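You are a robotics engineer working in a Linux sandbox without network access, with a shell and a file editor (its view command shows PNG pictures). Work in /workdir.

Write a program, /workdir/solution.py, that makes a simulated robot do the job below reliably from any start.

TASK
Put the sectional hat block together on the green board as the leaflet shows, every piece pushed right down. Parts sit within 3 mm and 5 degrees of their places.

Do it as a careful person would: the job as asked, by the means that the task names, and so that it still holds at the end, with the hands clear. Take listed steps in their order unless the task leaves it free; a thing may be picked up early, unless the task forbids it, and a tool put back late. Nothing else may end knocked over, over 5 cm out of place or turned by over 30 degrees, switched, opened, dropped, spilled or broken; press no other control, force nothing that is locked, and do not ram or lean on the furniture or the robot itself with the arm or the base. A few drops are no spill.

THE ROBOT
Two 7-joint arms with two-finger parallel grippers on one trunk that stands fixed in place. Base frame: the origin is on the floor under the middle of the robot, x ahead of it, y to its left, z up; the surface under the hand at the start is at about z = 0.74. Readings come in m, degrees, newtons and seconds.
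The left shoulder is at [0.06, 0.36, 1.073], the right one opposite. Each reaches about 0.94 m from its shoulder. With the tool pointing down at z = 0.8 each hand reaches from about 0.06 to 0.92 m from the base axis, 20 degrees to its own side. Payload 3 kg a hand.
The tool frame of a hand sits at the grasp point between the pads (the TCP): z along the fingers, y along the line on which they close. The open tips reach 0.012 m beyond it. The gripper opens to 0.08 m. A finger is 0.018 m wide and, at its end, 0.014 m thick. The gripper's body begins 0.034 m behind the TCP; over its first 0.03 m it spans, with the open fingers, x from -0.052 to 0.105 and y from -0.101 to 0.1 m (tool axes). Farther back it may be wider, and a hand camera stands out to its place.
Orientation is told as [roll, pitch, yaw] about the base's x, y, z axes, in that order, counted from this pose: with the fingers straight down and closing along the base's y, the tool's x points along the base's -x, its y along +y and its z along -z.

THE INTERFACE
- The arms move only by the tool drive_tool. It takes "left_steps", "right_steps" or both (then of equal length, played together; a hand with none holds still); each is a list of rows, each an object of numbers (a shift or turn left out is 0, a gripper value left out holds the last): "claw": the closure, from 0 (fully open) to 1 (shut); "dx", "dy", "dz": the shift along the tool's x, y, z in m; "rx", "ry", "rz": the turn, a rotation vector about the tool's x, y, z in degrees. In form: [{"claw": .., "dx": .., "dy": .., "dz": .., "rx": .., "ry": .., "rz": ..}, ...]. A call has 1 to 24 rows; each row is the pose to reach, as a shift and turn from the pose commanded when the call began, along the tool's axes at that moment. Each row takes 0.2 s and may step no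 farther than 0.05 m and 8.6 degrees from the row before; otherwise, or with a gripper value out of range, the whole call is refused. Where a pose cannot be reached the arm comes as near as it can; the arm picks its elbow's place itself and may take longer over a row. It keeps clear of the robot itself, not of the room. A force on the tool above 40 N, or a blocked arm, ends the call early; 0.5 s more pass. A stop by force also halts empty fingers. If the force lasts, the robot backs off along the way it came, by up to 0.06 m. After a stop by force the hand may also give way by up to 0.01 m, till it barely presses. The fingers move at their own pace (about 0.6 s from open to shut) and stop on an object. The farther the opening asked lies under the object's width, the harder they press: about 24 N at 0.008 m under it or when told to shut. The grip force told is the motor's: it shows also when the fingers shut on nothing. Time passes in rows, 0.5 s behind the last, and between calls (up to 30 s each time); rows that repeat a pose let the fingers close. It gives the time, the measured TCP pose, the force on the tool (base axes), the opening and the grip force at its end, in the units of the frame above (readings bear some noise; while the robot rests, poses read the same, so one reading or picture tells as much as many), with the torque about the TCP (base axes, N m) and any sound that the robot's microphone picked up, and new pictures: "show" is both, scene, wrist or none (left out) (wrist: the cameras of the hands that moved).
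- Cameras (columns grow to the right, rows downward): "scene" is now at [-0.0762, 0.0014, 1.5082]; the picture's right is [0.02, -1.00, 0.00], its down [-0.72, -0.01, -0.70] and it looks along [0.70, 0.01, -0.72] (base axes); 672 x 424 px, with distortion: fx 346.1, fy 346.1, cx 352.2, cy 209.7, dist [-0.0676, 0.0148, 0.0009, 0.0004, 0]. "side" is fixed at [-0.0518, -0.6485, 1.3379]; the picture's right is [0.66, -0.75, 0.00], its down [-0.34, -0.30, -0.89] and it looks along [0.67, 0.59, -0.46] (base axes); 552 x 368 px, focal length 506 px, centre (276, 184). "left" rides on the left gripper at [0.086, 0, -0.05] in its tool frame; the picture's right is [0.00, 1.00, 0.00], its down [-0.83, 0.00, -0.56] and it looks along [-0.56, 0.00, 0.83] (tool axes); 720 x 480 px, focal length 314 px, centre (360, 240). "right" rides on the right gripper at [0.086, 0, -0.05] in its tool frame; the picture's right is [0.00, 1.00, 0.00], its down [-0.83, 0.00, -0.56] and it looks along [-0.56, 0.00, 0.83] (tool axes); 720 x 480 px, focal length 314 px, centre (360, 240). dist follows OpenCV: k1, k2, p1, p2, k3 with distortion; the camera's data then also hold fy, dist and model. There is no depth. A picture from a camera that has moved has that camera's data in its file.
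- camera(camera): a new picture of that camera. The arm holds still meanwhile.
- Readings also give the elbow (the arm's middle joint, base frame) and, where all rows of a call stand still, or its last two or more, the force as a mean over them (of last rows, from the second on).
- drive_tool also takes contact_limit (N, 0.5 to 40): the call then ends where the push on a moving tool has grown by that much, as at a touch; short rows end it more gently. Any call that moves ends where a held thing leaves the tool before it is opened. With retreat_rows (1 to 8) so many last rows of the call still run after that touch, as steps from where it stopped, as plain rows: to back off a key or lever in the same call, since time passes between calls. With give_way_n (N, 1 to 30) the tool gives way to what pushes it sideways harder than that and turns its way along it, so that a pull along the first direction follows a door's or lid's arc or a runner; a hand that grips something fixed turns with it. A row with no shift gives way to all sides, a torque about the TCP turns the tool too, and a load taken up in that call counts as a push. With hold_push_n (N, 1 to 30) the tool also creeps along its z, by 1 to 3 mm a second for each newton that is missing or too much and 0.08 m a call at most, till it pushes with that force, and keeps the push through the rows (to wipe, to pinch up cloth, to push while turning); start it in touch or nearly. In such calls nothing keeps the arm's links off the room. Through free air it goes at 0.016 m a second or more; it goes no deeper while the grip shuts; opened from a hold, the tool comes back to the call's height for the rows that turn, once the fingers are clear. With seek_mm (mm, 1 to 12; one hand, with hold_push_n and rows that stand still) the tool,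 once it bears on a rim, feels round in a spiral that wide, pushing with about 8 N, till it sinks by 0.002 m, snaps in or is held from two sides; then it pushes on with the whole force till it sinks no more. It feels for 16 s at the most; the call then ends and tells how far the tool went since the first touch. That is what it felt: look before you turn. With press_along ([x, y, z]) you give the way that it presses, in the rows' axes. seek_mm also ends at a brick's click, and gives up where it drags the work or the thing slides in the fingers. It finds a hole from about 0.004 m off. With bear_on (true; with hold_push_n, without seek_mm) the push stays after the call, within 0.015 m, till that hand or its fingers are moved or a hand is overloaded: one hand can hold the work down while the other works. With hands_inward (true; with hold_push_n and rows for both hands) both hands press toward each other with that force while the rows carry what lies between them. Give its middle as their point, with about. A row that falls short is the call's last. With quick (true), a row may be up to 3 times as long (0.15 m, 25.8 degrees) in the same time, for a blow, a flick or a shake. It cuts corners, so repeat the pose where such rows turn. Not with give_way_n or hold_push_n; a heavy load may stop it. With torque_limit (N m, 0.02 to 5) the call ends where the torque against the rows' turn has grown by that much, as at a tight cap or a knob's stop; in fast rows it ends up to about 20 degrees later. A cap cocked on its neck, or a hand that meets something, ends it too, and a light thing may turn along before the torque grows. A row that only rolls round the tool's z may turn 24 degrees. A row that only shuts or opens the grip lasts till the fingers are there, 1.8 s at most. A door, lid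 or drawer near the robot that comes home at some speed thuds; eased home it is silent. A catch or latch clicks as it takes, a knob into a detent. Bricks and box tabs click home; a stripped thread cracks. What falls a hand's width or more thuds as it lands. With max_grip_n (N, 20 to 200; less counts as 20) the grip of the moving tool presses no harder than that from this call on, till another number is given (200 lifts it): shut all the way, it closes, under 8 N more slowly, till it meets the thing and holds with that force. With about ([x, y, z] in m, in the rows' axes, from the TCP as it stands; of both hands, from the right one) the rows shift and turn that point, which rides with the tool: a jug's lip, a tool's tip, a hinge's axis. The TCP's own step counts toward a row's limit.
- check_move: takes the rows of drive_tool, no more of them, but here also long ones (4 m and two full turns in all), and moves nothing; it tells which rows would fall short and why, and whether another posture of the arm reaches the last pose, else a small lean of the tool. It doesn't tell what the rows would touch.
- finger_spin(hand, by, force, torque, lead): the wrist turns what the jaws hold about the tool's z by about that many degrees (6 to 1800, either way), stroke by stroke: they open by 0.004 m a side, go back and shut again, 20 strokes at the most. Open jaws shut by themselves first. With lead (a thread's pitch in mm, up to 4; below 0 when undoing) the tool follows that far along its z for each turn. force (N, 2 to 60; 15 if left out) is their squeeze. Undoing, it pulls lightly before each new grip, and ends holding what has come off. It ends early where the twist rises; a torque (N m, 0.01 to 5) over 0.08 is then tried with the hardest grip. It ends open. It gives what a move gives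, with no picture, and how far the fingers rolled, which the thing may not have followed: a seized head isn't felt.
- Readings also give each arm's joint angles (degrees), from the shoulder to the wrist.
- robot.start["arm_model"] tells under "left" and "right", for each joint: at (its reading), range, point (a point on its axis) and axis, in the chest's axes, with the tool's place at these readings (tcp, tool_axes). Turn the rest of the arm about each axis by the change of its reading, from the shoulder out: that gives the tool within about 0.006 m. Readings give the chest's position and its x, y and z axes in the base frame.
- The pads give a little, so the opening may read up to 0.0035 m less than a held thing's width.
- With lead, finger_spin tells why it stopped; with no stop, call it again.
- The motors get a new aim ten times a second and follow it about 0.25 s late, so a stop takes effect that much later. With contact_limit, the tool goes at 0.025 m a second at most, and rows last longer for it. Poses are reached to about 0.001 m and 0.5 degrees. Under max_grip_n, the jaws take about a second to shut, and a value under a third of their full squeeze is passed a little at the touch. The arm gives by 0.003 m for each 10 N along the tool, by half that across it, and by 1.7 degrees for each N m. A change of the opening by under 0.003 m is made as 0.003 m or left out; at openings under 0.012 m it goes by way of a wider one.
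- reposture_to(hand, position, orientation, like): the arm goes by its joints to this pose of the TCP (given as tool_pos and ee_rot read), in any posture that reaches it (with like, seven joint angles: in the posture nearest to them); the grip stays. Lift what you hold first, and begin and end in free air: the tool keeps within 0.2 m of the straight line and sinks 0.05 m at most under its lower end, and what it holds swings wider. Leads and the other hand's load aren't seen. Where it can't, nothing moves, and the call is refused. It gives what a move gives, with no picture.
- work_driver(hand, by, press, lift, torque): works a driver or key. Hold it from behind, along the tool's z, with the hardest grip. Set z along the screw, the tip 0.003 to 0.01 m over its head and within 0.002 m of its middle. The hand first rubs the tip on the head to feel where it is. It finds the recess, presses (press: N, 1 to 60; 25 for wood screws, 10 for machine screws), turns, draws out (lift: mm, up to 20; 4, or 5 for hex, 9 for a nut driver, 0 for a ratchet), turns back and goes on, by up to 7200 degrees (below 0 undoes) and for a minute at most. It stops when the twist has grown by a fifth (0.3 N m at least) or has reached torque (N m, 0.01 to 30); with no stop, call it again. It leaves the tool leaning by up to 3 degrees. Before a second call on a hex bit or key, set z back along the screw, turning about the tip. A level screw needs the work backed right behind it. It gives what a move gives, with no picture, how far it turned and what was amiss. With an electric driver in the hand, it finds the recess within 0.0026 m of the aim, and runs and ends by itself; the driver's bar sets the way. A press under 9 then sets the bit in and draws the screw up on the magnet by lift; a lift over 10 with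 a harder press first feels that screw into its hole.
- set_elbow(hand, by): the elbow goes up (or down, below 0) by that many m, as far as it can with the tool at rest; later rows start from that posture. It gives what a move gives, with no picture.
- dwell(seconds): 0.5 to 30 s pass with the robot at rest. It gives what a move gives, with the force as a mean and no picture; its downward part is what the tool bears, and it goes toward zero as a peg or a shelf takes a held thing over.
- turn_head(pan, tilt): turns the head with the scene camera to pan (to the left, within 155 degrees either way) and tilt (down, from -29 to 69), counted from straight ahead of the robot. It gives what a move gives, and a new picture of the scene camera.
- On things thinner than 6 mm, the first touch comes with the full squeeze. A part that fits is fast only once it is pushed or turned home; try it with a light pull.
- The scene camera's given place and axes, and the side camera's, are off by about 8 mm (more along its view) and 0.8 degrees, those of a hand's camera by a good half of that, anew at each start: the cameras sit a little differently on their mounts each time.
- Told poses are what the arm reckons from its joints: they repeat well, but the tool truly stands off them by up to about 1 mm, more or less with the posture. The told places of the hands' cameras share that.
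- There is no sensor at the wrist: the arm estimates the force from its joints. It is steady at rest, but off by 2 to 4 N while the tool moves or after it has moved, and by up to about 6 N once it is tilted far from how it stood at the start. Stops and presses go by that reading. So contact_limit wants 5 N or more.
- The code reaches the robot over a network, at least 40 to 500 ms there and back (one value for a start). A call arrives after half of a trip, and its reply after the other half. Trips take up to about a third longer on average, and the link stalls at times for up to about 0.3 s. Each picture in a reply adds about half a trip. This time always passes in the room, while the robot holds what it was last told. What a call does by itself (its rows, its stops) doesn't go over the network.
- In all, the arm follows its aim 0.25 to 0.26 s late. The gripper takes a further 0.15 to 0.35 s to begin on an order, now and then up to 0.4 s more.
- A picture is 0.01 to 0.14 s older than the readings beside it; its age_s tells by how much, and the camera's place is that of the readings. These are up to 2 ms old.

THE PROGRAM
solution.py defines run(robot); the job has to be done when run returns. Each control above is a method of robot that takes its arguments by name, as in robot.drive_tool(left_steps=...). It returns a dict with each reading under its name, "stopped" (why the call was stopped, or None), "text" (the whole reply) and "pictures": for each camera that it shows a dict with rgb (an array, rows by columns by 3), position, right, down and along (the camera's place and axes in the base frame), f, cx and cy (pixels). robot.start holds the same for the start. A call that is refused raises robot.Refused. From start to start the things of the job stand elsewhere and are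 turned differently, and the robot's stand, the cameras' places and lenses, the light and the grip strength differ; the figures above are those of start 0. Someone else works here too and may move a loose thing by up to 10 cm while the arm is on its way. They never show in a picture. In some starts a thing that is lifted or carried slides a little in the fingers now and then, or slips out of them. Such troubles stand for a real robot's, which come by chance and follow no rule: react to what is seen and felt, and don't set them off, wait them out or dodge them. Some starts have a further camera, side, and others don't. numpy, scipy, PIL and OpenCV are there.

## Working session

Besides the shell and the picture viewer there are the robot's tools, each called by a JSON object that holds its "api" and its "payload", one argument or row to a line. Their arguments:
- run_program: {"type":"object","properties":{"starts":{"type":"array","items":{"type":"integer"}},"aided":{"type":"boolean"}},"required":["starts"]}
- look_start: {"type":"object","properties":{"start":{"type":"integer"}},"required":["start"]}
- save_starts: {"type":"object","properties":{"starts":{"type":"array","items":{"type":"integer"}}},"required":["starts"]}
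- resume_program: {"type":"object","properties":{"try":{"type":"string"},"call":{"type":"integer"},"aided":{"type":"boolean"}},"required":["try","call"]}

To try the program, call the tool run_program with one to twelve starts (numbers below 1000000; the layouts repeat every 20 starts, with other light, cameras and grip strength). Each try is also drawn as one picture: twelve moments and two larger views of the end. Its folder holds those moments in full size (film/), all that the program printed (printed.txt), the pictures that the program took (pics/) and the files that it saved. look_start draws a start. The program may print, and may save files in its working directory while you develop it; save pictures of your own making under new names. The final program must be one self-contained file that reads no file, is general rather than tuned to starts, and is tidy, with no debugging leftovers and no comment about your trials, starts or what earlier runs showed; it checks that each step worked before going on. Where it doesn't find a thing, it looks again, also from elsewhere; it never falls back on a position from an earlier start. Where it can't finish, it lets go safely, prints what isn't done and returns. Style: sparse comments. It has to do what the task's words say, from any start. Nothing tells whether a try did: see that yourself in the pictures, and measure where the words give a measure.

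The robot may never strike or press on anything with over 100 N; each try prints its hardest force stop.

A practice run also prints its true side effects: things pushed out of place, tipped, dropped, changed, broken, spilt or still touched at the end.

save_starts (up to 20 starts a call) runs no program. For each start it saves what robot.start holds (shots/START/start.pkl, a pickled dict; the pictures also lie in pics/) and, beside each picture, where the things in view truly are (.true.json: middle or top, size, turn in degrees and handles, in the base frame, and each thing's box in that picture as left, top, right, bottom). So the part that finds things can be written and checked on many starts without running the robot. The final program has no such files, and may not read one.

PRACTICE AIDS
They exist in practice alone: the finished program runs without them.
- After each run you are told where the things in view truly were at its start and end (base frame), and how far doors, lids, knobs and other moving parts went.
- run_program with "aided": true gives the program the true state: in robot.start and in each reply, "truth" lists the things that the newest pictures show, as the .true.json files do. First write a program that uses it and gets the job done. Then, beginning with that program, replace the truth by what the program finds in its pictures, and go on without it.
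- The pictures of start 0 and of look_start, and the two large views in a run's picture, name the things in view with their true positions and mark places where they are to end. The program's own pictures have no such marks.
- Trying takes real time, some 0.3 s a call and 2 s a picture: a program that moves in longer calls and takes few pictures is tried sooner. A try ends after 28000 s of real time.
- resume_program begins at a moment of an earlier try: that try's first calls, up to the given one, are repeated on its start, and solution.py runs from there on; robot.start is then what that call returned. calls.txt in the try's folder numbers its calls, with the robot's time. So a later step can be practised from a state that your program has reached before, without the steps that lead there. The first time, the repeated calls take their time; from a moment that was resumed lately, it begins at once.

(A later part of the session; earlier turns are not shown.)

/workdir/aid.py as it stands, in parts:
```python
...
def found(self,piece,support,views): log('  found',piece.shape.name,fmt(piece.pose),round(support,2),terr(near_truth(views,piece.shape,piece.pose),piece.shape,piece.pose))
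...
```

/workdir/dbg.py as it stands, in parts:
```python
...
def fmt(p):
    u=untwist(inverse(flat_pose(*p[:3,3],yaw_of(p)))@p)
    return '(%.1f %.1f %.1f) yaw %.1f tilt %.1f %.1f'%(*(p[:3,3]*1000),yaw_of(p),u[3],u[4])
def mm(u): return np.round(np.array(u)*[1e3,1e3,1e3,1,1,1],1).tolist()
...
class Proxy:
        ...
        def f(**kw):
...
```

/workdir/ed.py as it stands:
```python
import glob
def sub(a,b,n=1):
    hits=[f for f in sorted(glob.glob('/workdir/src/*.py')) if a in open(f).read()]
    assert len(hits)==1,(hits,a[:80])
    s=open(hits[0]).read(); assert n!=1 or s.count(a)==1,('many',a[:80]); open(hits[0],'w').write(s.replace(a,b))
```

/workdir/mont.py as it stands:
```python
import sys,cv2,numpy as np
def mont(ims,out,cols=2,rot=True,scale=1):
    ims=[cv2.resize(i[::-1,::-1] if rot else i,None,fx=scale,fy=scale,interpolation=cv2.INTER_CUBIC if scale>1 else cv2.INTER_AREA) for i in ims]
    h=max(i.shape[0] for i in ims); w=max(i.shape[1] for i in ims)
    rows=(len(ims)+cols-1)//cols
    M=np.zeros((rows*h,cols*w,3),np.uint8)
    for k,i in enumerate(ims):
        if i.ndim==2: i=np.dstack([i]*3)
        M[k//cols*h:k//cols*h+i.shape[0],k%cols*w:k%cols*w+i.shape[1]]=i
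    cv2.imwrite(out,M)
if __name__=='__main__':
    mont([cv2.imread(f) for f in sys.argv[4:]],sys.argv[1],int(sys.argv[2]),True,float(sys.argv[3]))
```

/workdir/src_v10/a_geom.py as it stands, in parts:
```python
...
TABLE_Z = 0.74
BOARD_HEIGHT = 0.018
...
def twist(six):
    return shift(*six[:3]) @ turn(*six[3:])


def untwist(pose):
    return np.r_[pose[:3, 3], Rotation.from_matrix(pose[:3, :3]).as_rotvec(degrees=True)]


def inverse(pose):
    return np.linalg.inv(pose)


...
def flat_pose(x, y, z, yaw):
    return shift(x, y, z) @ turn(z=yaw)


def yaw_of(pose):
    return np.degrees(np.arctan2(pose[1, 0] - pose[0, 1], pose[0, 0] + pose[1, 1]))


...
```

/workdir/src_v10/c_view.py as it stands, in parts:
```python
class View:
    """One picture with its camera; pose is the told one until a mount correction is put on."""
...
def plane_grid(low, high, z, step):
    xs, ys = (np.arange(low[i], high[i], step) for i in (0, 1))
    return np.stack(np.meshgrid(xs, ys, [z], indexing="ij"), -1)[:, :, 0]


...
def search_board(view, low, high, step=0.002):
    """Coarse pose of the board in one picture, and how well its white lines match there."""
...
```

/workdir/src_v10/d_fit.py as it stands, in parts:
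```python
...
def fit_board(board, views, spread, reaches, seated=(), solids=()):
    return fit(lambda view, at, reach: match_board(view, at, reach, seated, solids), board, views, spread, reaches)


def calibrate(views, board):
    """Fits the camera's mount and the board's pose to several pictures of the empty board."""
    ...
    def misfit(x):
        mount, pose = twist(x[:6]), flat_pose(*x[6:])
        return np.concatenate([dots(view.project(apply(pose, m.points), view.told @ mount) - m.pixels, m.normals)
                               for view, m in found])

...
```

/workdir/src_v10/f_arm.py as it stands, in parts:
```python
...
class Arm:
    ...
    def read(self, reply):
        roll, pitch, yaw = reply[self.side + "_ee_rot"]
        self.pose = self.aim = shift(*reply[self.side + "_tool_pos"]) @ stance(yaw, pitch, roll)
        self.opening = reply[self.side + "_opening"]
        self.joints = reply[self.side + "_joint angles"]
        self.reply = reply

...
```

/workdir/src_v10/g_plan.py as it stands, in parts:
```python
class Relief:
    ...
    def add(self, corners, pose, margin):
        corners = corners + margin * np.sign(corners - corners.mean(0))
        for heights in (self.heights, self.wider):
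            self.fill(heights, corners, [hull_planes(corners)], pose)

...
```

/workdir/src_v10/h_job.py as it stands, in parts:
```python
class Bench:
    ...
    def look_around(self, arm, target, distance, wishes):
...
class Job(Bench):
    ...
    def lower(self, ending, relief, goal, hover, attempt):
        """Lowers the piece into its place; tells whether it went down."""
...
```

```bash
cd /workdir && P=runs/059_start188/pics; python mont.py tmp/m.png 2 1 $P/008_left.png $P/011_left.png $P/014_left.png $P/018_left.png; cat src/d_fit.py | sed -n 1,142p | grep -v '^$'
```

```text
# Model points with the pixels and normals at which they were found, how clearly, and the search width.
Match = namedtuple("Match", "points pixels normals strength width")
def match_marks(view, pose, points, tangents, reach, solids, respond):
    """Searches across each point's line, within reach (m), for the best peak of a response."""
    eye, world = view.pose[:3, 3], apply(pose, points)
    pixels, normals = image_normals(view, world, tangents @ pose[:3, :3].T)
    seen = np.nonzero(view.contains(pixels))[0]
    seen = seen[~hidden(eye, world[seen], [*solids, *view.solids])]
    if len(seen) < 5:
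        return []
    pixels, normals = pixels[seen], normals[seen]
    width = np.clip(reach * view.focal[0] / np.linalg.norm(world[seen] - eye, axis=1), 1.5, 25)
    steps = np.arange(-width.max() - 6, width.max() + 6, 0.5)
    offset, strength = best_peaks(*respond(view.profiles(pixels, normals, steps), seen), steps, width)
    return [Match(points[seen], pixels + offset[:, None] * normals, normals, strength, width)]
def ridge_response(colours, _):
    ridge = -150 * gaussian_filter1d(np.log(colours.mean(2) + 30), 3.2, axis=1, order=2)
    return np.maximum(ridge, 0), np.ones_like(ridge)
def match_piece(view, shape, pose, reach, solids):
    eye = apply(inverse(pose), view.pose[:3, 3])
    index, outline = shape.visible(eye)
    points, tangents = shape.points[index], shape.tangents[index]
    # Directions are chosen so that the image normals point out of the piece.
    tangents = tangents * np.sign(dots(np.cross(points - eye, tangents), shape.faces[index].sum(1)) + 1e-12)[:, None]
    def respond(colours, seen):
        slope = gaussian_filter1d(colours, 2.0, axis=1, order=1)
        tint = slope - slope.mean(2, keepdims=True)
        edge = 50 * np.sqrt(slope.mean(2) ** 2 + 2 * (tint ** 2).sum(2)) / (colours.mean((1, 2))[:, None] + 25)
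        wood = likeness(colours, shape.wood)
        inside, outside = np.roll(wood, 4, axis=1), np.roll(wood, -4, axis=1)
        return edge, (0.15 + 0.85 * inside) * np.where(outline[seen, None], 1 - 0.4 * outside, 0.3 + 0.7 * outside)
    return match_marks(view, pose, points, tangents, reach, solids, respond)
def match_board(view, board, reach, seated=(), solids=()):
    """Finds the white lines and the edges of the seated pieces; all points are in the board's frame."""
    placed = [Piece(p.shape, seat_pose(board, p.shape, p.seat)) for p in seated]
    solids = [*solids, *(solid for piece in placed for solid in piece.solids())]
    widened = [(planes - [0, 0, 0, 0.003], pose) for planes, pose in solids]
    matches = match_marks(view, board, LINE_POINTS, LINE_TANGENTS, reach, widened, ridge_response)
    for piece in placed:
        matches += [match._replace(points=apply(inverse(board) @ piece.pose, match.points))
                    for match in match_piece(view, piece.shape, piece.pose, reach, solids)]
    return matches
def pose_rows(view, pose, points, normals):
    """How far points move along their image normals per unit of twist in the pose's frame."""
    world = apply(pose, points)
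    base = view.project(world)
    slope = np.stack([dots(view.project(world + 1e-5 * pose[:3, i]) - base, normals) for i in range(3)], 1) / 1e-5
    return np.c_[slope, np.cross(points, slope) * np.pi / 180]
def fit(matcher, pose, views, spread, reaches):
    """Draws a pose onto the marks found in the views; spread says how free its six components are.
    Returns the pose and the share of the marks that the pictures bear out."""
    prior, spread, support = pose, np.asarray(spread, float), 0.0
    for reach in reaches:
        found = [(view, match) for view in views for match in matcher(view, pose, reach)]
        if not found:
            return pose, 0.0
        strength, width = (np.concatenate([match[k] for _, match in found]) for k in (3, 4))
        rows = np.vstack([pose_rows(view, pose, m.points, m.normals) for view, m in found]) * spread
        for _ in range(4):
            errors = np.concatenate([dots(view.project(apply(pose, m.points)) - m.pixels, m.normals)
                                     for view, m in found])
            weights = 30 * len(views) / len(errors) * strength / (1 + (errors / np.maximum(0.25 * width, 0.5)) ** 2)
            pull = rows.T @ (weights * errors) + untwist(inverse(prior) @ pose) / spread
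            pose = pose @ twist(-spread * np.linalg.solve(rows.T @ (rows * weights[:, None]) + np.eye(6), pull))
        support = np.mean(strength * np.exp(-0.5 * errors ** 2))
    return pose, support
def fit_piece(shape, pose, views, spread, reaches, solids=(), frame=None):
    """Fits a piece; spread is meant in the given frame, else in the piece's own."""
    frame = pose if frame is None else frame
    offset = inverse(frame) @ pose
    def matcher(view, at, reach):
        return [match._replace(points=apply(offset, match.points))
                for match in match_piece(view, shape, at @ offset, reach, solids)]
    frame, support = fit(matcher, frame, views, spread, reaches)
    return frame @ offset, support
def fit_held(shape, pose, views, spread, reaches, solids, skew):
    """Fits a piece in the hand that took the first view; if taken askew, it may have turned by any part of that."""
    tool, steps = views[0].tool, int(np.linalg.norm(skew) / 3)
    turns = [tool @ turn(*angles) @ inverse(tool) for angles in np.linspace(-skew, skew, 2 * steps + 1)]
    fits = [fit_piece(shape, about @ pose, views, spread, reaches, solids, tool) for about in turns]
    return max(fits, key=lambda found: found[1])
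def fit_board(board, views, spread, reaches, seated=(), solids=()):
    return fit(lambda view, at, reach: match_board(view, at, reach, seated, solids), board, views, spread, reaches)
def calibrate(views, board):
    """Fits the camera's mount and the board's pose to several pictures of the empty board."""
    found = []
    for view in views:
        _, seen = search_board(view, board[:2, 3] - 0.035, board[:2, 3] + 0.035)
        seen = seen @ turn(z=180 * round((yaw_of(board) - yaw_of(seen)) / 180))
        seen, _ = fit_board(seen, [view], [0.01, 0.01, 0.01, 1, 1, 3], (0.006, 0.004, 0.002, 0.001))
        found += [(view, match) for match in match_board(view, seen, 0.001)]
    prior = np.r_[np.zeros(6), board[:2, 3], TABLE_Z + BOARD_HEIGHT, yaw_of(board)]
    spread = np.r_[0.004, 0.004, 0.008, [0.5] * 3, 0.1, 0.1, 0.0007, 20.0]
    strength = np.concatenate([match.strength for _, match in found])
    def misfit(x):
        mount, pose = twist(x[:6]), flat_pose(*x[6:])
        return np.concatenate([dots(view.project(apply(pose, m.points), view.told @ mount) - m.pixels, m.normals)
                               for view, m in found])
    def cost(x, scale):
        error = misfit(x)
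        return np.r_[0.2 * strength * error / np.sqrt(1 + np.abs(error) / scale), (x - prior) / spread]
    guess = prior
    for scale in (5.0, 0.7):
        guess = least_squares(cost, guess, args=(scale,), x_scale="jac").x
    return twist(guess[:6]), flat_pose(*guess[6:]), np.mean(strength * (np.abs(misfit(guess)) < 1.5))
def table_tint(views, board):
    """The colour of the table in front of the board, scaled to a green of 1."""
    grid = apply(board, plane_grid((-0.25, -0.3), (-0.15, 0.3), -BOARD_HEIGHT, 0.005))
    pixels = [view.project(grid) for view in views]
    colours = np.vstack([view.sample(view.rgb, at)[view.contains(at)] for view, at in zip(views, pixels)]) + 1
    return np.median(colours / colours[:, 1:2], 0) if len(colours) else 1.0
```

View /workdir/tmp/m.png

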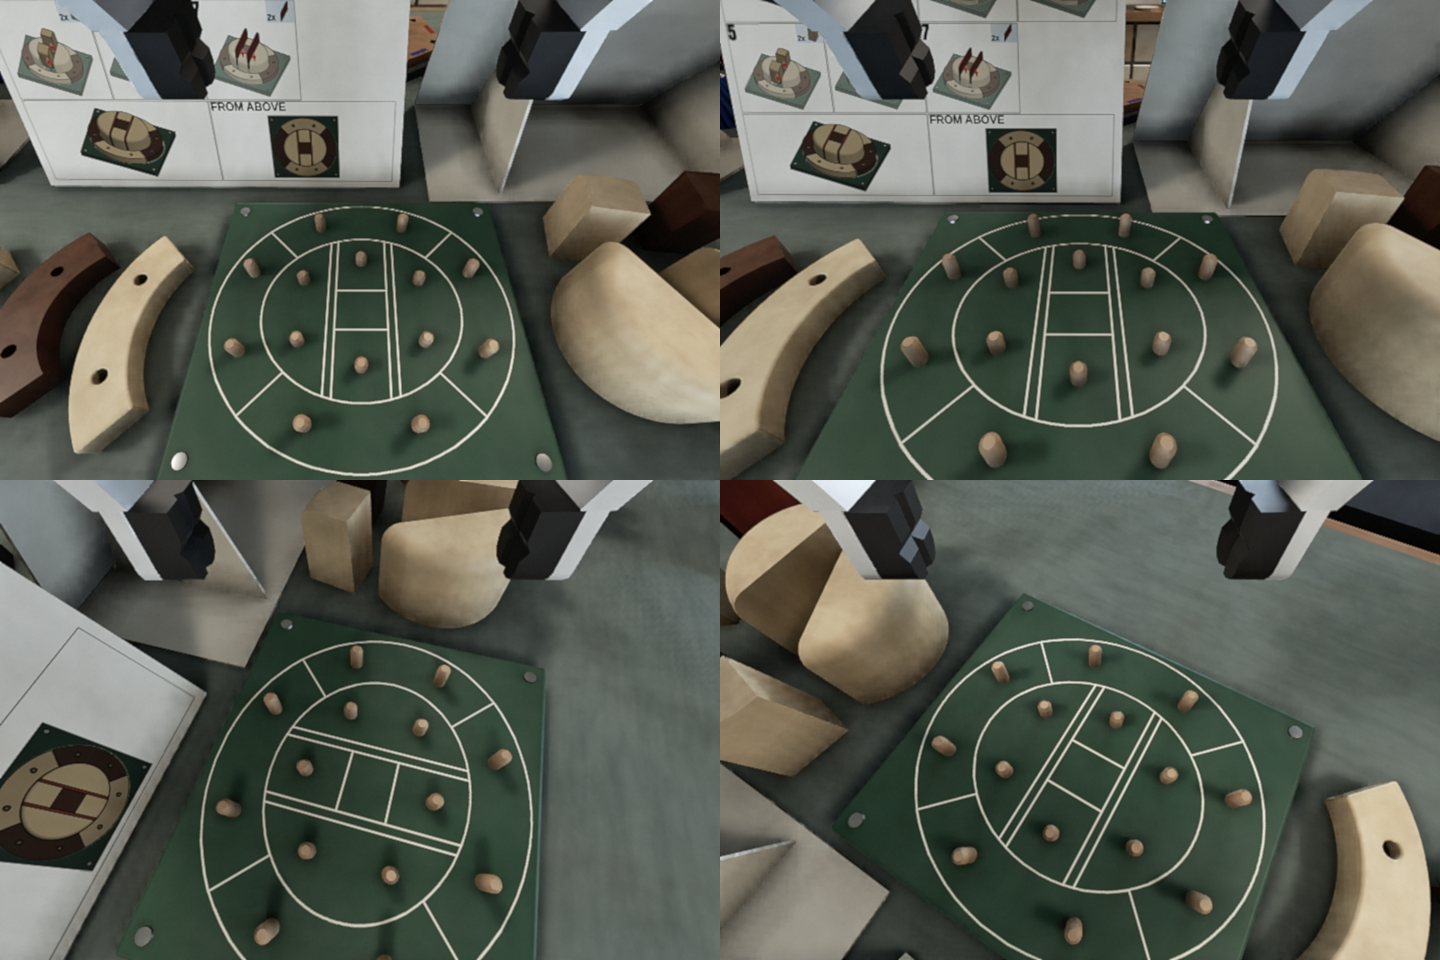

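```bash
cd /workdir && cat > t73.py <<'EOF'
exec(open('dev.py').read())
def lv(f):
    j=json.load(open(f[:-4]+'.json'));j['rgb']=cv2.imread(f)[...,::-1];return View(j)
if __name__=='__main__' and sys.argv[0]=='t73.py':
  P='runs/059_start188/pics/'
  sc,b=search_board(lv(P+'006_scene.png'),(.35,-.4),(.9,.4));print(sc,fmt(b))
  V=[lv(P+n+'_left.png') for n in ('008','011','014','018')]
  sc,b=search_board(V[0],b[:2,3]-.08,b[:2,3]+.08);print(sc,fmt(b))
  for v in V:
    sc,seen=search_board(v,b[:2,3]-.035,b[:2,3]+.035)
    s2,sup=fit_board(seen,[v],[0.01,0.01,0.01,1,1,3],(0.006,0.004,0.002,0.001))
    print(round(sc,2),fmt(seen),'->',fmt(s2),round(sup,2))
  m,bb,sh=calibrate(V,b);print(mm(untwist(m)),fmt(bb),sh)
EOF
sed -i '1i import sys' t73.py; python t73.py; grep -h "\] left \[\|\] right \[" runs/0[3-5]*/log.txt | awk '{print $5,$(NF-1),$NF}' | tr -d ',' | sort -n | awk 'NR<=8||NR>'$(grep -h "\] left \[\|\] right \[" runs/0[3-5]*/log.txt | wc -l)'-8'
```

```text
0.7347043752670288 (598.0 22.0 758.0) yaw 2.0 tilt 0.0 0.0
0.3395642042160034 (600.0 20.0 758.0) yaw -2.0 tilt 0.0 0.0
0.34 (601.0 19.0 758.0) yaw -2.0 tilt 0.0 0.0 -> (590.1 20.9 772.0) yaw -0.1 tilt -0.2 -0.4 0.99
0.32 (603.0 29.0 758.0) yaw 22.0 tilt 0.0 0.0 -> (599.2 28.1 761.1) yaw 22.1 tilt 0.2 -0.2 0.23
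0.32 (597.0 7.0 758.0) yaw -22.0 tilt 0.0 0.0 -> (596.6 8.2 760.9) yaw -20.9 tilt 0.2 -0.1 0.21
0.33 (583.0 9.0 758.0) yaw 22.0 tilt 0.0 0.0 -> (583.3 10.6 760.6) yaw 21.7 tilt -0.0 0.1 0.2
[-3.2, -7.2, 13.4, 0.4, -0.1, -0.1] (589.6 17.2 758.2) yaw 0.2 tilt 0.0 0.0 0.26559275
-15.9 0.29 1.0
-12.1 0.47 1.0
-11.6 0.31 1.0
-11.3 0.39 1.0
-9.8 0.36 1.0
-9.6 0.48 1.0
-9.6 0.49 1.0
-8.7 0.49 1.0
7.8 0.51 1.0
8.5 0.63 1.0
8.6 0.47 1.0
8.7 0.59 1.0
8.9 0.5 1.0
9.0 0.47 1.0
9.3 0.5 1.0
13.8 0.35 0.75
```

```bash
cd /workdir && cat > e15.py <<'EOF'
from ed import sub
sub('''def search_board(view, low, high, step=0.002):
    """Coarse pose of the board in one picture, and how well its white lines match there."""
    grid = plane_grid(np.subtract(low, 0.14), np.add(high, 0.14), TABLE_Z + BOARD_HEIGHT, step)
''','''def search_board(view, low, high, lift=0.0, step=0.002):
    """Coarse pose of the board in one picture, and how well its white lines match there."""
    grid = plane_grid(np.subtract(low, 0.14), np.add(high, 0.14), TABLE_Z + BOARD_HEIGHT + lift, step)
''')
sub('''def hidden(eye, points, solids):''','''def search_board_near(view, board, reach):
    """The same from close by, where an error in the camera's place makes the board seem higher or lower."""
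    middle = board[:2, 3]
    return max((search_board(view, middle - reach, middle + reach, lift) for lift in np.arange(-4, 5) * 0.007),
               key=lambda found: found[0])


def hidden(eye, points, solids):''')
sub('''search_board(view, board[:2, 3] - 0.035, board[:2, 3] + 0.035)''','''search_board_near(view, board, 0.05)''')
sub('''        middle = self.board[:2, 3]
        score, board = search_board(views[0], middle - 0.08, middle + 0.08) if views else (0, None)
''','''        score, board = search_board_near(views[0], self.board, 0.08) if views else (0, None)
''')
sub('''        self.board = board
        views += self.look_around(arm, board[:3, 3], 0.25,''','''        self.board = board = flat_pose(*board[:2, 3], TABLE_Z + BOARD_HEIGHT, yaw_of(board))
        views += self.look_around(arm, board[:3, 3], 0.25,''')
EOF
PYTHONPATH=. python e15.py; cat > t74.py <<'EOF'
import sys
exec(open('t73.py').read().split("if __name__")[0])
def sets(run):
    F=sorted(f for f in glob.glob(run+'/pics/*.png') if '/000_' not in f)
    F.sort(key=lambda f:int(f.split('/')[-1].split('_')[0]))
    sc=[f for f in F if 'scene' in f][0]
    for side in ('left','right'):
        L=[f for f in F if f.endswith(side+'.png')][:4]
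        if len(L)==4: yield side,sc,L
rng=np.random.default_rng(0)
for run in sorted(glob.glob(sys.argv[1])):
    for side,sc,L in sets(run):
        s0,b0=search_board(lv(sc),(.35,-.4),(.9,.4));out=[];t0=time.process_time()
        for k in range(2):
            V=[lv(f) for f in L]
            if k:
                want=np.r_[rng.choice([-1,1],3)*[.012,.012,.025],rng.choice([-1.3,1.3],3)]
                for v in V: v.pose=v.told=v.told@m@inverse(twist(want))
            s,b=search_board_near(V[0],b0,.08);b=flat_pose(*b[:2,3],TABLE_Z+BOARD_HEIGHT,yaw_of(b))
            m2,bb,sh=calibrate(V,b)
            if k==0: m,B=m2,bb;out.append('s%.2f %s sh%.2f t%.1f'%(s,mm(untwist(m))[:3],sh,time.process_time()-t0))
            else: out.append('| s%.2f sh%.2f dm%s dB%s'%(s,sh,mm(untwist(inverse(twist(want))@m2))[:3],mm(untwist(inverse(B)@bb))[:3]))
        print(run[-3:],side[0],'%.2f'%s0,*out,flush=True)
EOF
timeout 550 python t74.py 'runs/059*'
```

```text
180 l 0.63 s0.62 [-0.7, 2.2, -6.8] sh1.00 t3.6 | s0.60 sh0.98 dm[-5.0, 0.7, -0.1] dB[-0.1, 0.1, 0.1]
180 r 0.63 s0.63 [-3.3, -1.5, 0.9] sh1.00 t3.6 | s0.61 sh0.96 dm[4.4, -0.9, -0.1] dB[0.0, -0.1, 0.0]
181 l 0.61 s0.53 [-5.4, 0.6, 1.4] sh1.00 t3.7 | s0.51 sh0.97 dm[0.4, -4.0, -0.6] dB[0.1, 0.0, -0.0]
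181 r 0.61 s0.59 [2.7, -2.2, -6.5] sh1.00 t4.2 | s0.63 sh0.98 dm[0.6, -4.1, 0.0] dB[0.2, 0.0, -0.3]
182 l 0.56 s0.49 [3.7, -1.4, -14.8] sh1.00 t4.0 | s0.48 sh0.99 dm[4.8, 0.1, 0.2] dB[0.0, -0.1, -0.1]
182 r 0.56 s0.60 [-2.7, 3.5, 1.5] sh1.00 t4.2 | s0.60 sh1.00 dm[-4.5, 0.4, 0.1] dB[-0.0, 0.1, 0.1]
183 l 0.71 s0.62 [-0.4, 2.9, -3.5] sh1.00 t4.1 | s0.62 sh0.98 dm[-1.2, 4.5, 0.6] dB[-0.0, -0.1, 0.2]
183 r 0.71 s0.65 [-1.9, 0.5, -3.7] sh1.00 t4.3 | s0.63 sh0.98 dm[4.6, -0.6, -0.1] dB[-0.0, -0.1, 0.1]
184 l 0.73 s0.63 [2.3, 1.6, -3.6] sh1.00 t4.3 | s0.64 sh1.00 dm[-0.6, 1.0, 0.0] dB[-0.0, 0.0, 0.0]
184 r 0.73 s0.65 [-1.5, 1.9, -5.9] sh1.00 t4.1 | s0.65 sh0.99 dm[0.9, -4.4, -0.1] dB[0.2, -0.1, -0.3]
185 l 0.63 s0.60 [4.5, -1.2, -0.3] sh1.00 t4.1 | s0.59 sh1.00 dm[1.5, 1.1, 0.2] dB[-0.0, 0.2, 0.1]
185 r 0.63 s0.67 [-4.1, 2.6, 2.1] sh1.00 t4.2 | s0.67 sh0.92 dm[-5.2, -4.6, -0.7] dB[0.2, 0.0, -0.0]
186 l 0.71 s0.67 [0.5, -4.5, 2.5] sh1.00 t4.0 | s0.67 sh0.99 dm[-0.7, -0.4, -0.3] dB[0.0, -0.1, 0.2]
186 r 0.71 s0.68 [0.3, 2.8, -4.4] sh1.00 t4.5 | s0.67 sh0.98 dm[-4.9, -0.4, -0.5] dB[0.1, 0.1, 0.3]
187 l 0.75 s0.71 [1.5, 3.4, 0.9] sh1.00 t4.0 | s0.72 sh1.00 dm[0.9, 0.7, -0.0] dB[-0.0, -0.0, 0.1]
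187 r 0.75 s0.57 [-1.1, 1.9, 0.6] sh1.00 t4.5 | s0.50 sh0.97 dm[4.3, 0.8, 0.5] dB[-0.1, -0.2, -0.2]
188 l 0.73 s0.63 [-1.0, -5.1, 12.8] sh1.00 t4.3 | s0.65 sh0.99 dm[-0.9, -0.5, 0.2] dB[0.1, -0.2, -0.1]
189 l 0.65 s0.58 [4.1, -1.0, -2.9] sh1.00 t4.5 | s0.58 sh1.00 dm[-0.3, -0.7, -0.6] dB[-0.1, 0.0, 0.3]
189 r 0.65 s0.64 [-1.1, 1.4, -1.5] sh1.00 t4.4 | s0.66 sh1.00 dm[0.9, 3.9, -0.0] dB[-0.2, 0.1, 0.4]
```

```bash
cd /workdir && cat > t75.py <<'EOF'
import sys
exec(open('t74.py').read().split("rng=np")[0])
import inspect
src=open('src/d_fit.py').read();src=src[src.index('def calibrate'):src.index('def table_tint')]
exec(src.replace('def calibrate(views, board)','def cal2(views, board, W)').replace('0.2 * strength','W * strength').replace("np.mean(strength * (np.abs(misfit(guess)) < 1.5))","np.sqrt(np.mean(np.minimum(misfit(guess)**2,1)))").replace('search_board_near(view, board, 0.05)','near(view,board)'))
C={}
def near(v,b):
    if id(v) not in C: C[id(v)]=search_board_near(v,b,.05)
    return C[id(v)]
M={.2:[],.5:[],2:[]}
for run in sorted(glob.glob(sys.argv[1])):
    for side,sc,L in sets(run):
        C.clear();s0,b0=search_board(lv(sc),(.35,-.4),(.9,.4));V=[lv(f) for f in L]
        for W in M:
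            m,b,e=cal2(V,b0,W);M[W].append(np.r_[mm(untwist(m)),e,b[2,3]*1e3])
np.set_printoptions(precision=2,suppress=True)
for W in M: A=np.array(M[W]);print(W,len(A),'mean',A.mean(0),'sd',A.std(0),'\n   diff to .2: rms',np.sqrt(((A-M[.2])**2).mean(0)),'max',np.abs(A-M[.2]).max(0))
EOF
timeout 570 python t75.py 'runs/05[189]*'
```

```text
0.2 51 mean [  0.67   0.11  -1.63   0.06   0.01   0.01   0.24 757.94] sd [3.13 2.62 5.64 0.22 0.22 0.11 0.04 0.1 ] 
   diff to .2: rms [0. 0. 0. 0. 0. 0. 0. 0.] max [0. 0. 0. 0. 0. 0. 0. 0.]
0.5 51 mean [  0.77   0.13  -1.53   0.08  -0.01   0.03   0.21 757.83] sd [3.45 2.9  5.7  0.27 0.31 0.23 0.03 0.34] 
   diff to .2: rms [0.57 0.47 0.25 0.1  0.15 0.16 0.04 0.28] max [2.2  1.1  0.6  0.2  0.5  0.4  0.11 0.72]
2 51 mean [  0.83   0.01  -1.4    0.07  -0.03   0.07   0.2  757.67] sd [3.61 3.06 5.74 0.28 0.38 0.37 0.03 0.71] 
   diff to .2: rms [0.88 0.77 0.56 0.11 0.23 0.32 0.04 0.69] max [3.2  2.4  1.5  0.3  0.7  0.7  0.13 1.97]
```

```bash
cd /workdir && cp -r src src_v11 && python strip.py && cp solution.py final_v5.py
```

```text
undefined set()
unused set() set()
1903 lines; longest 120
```

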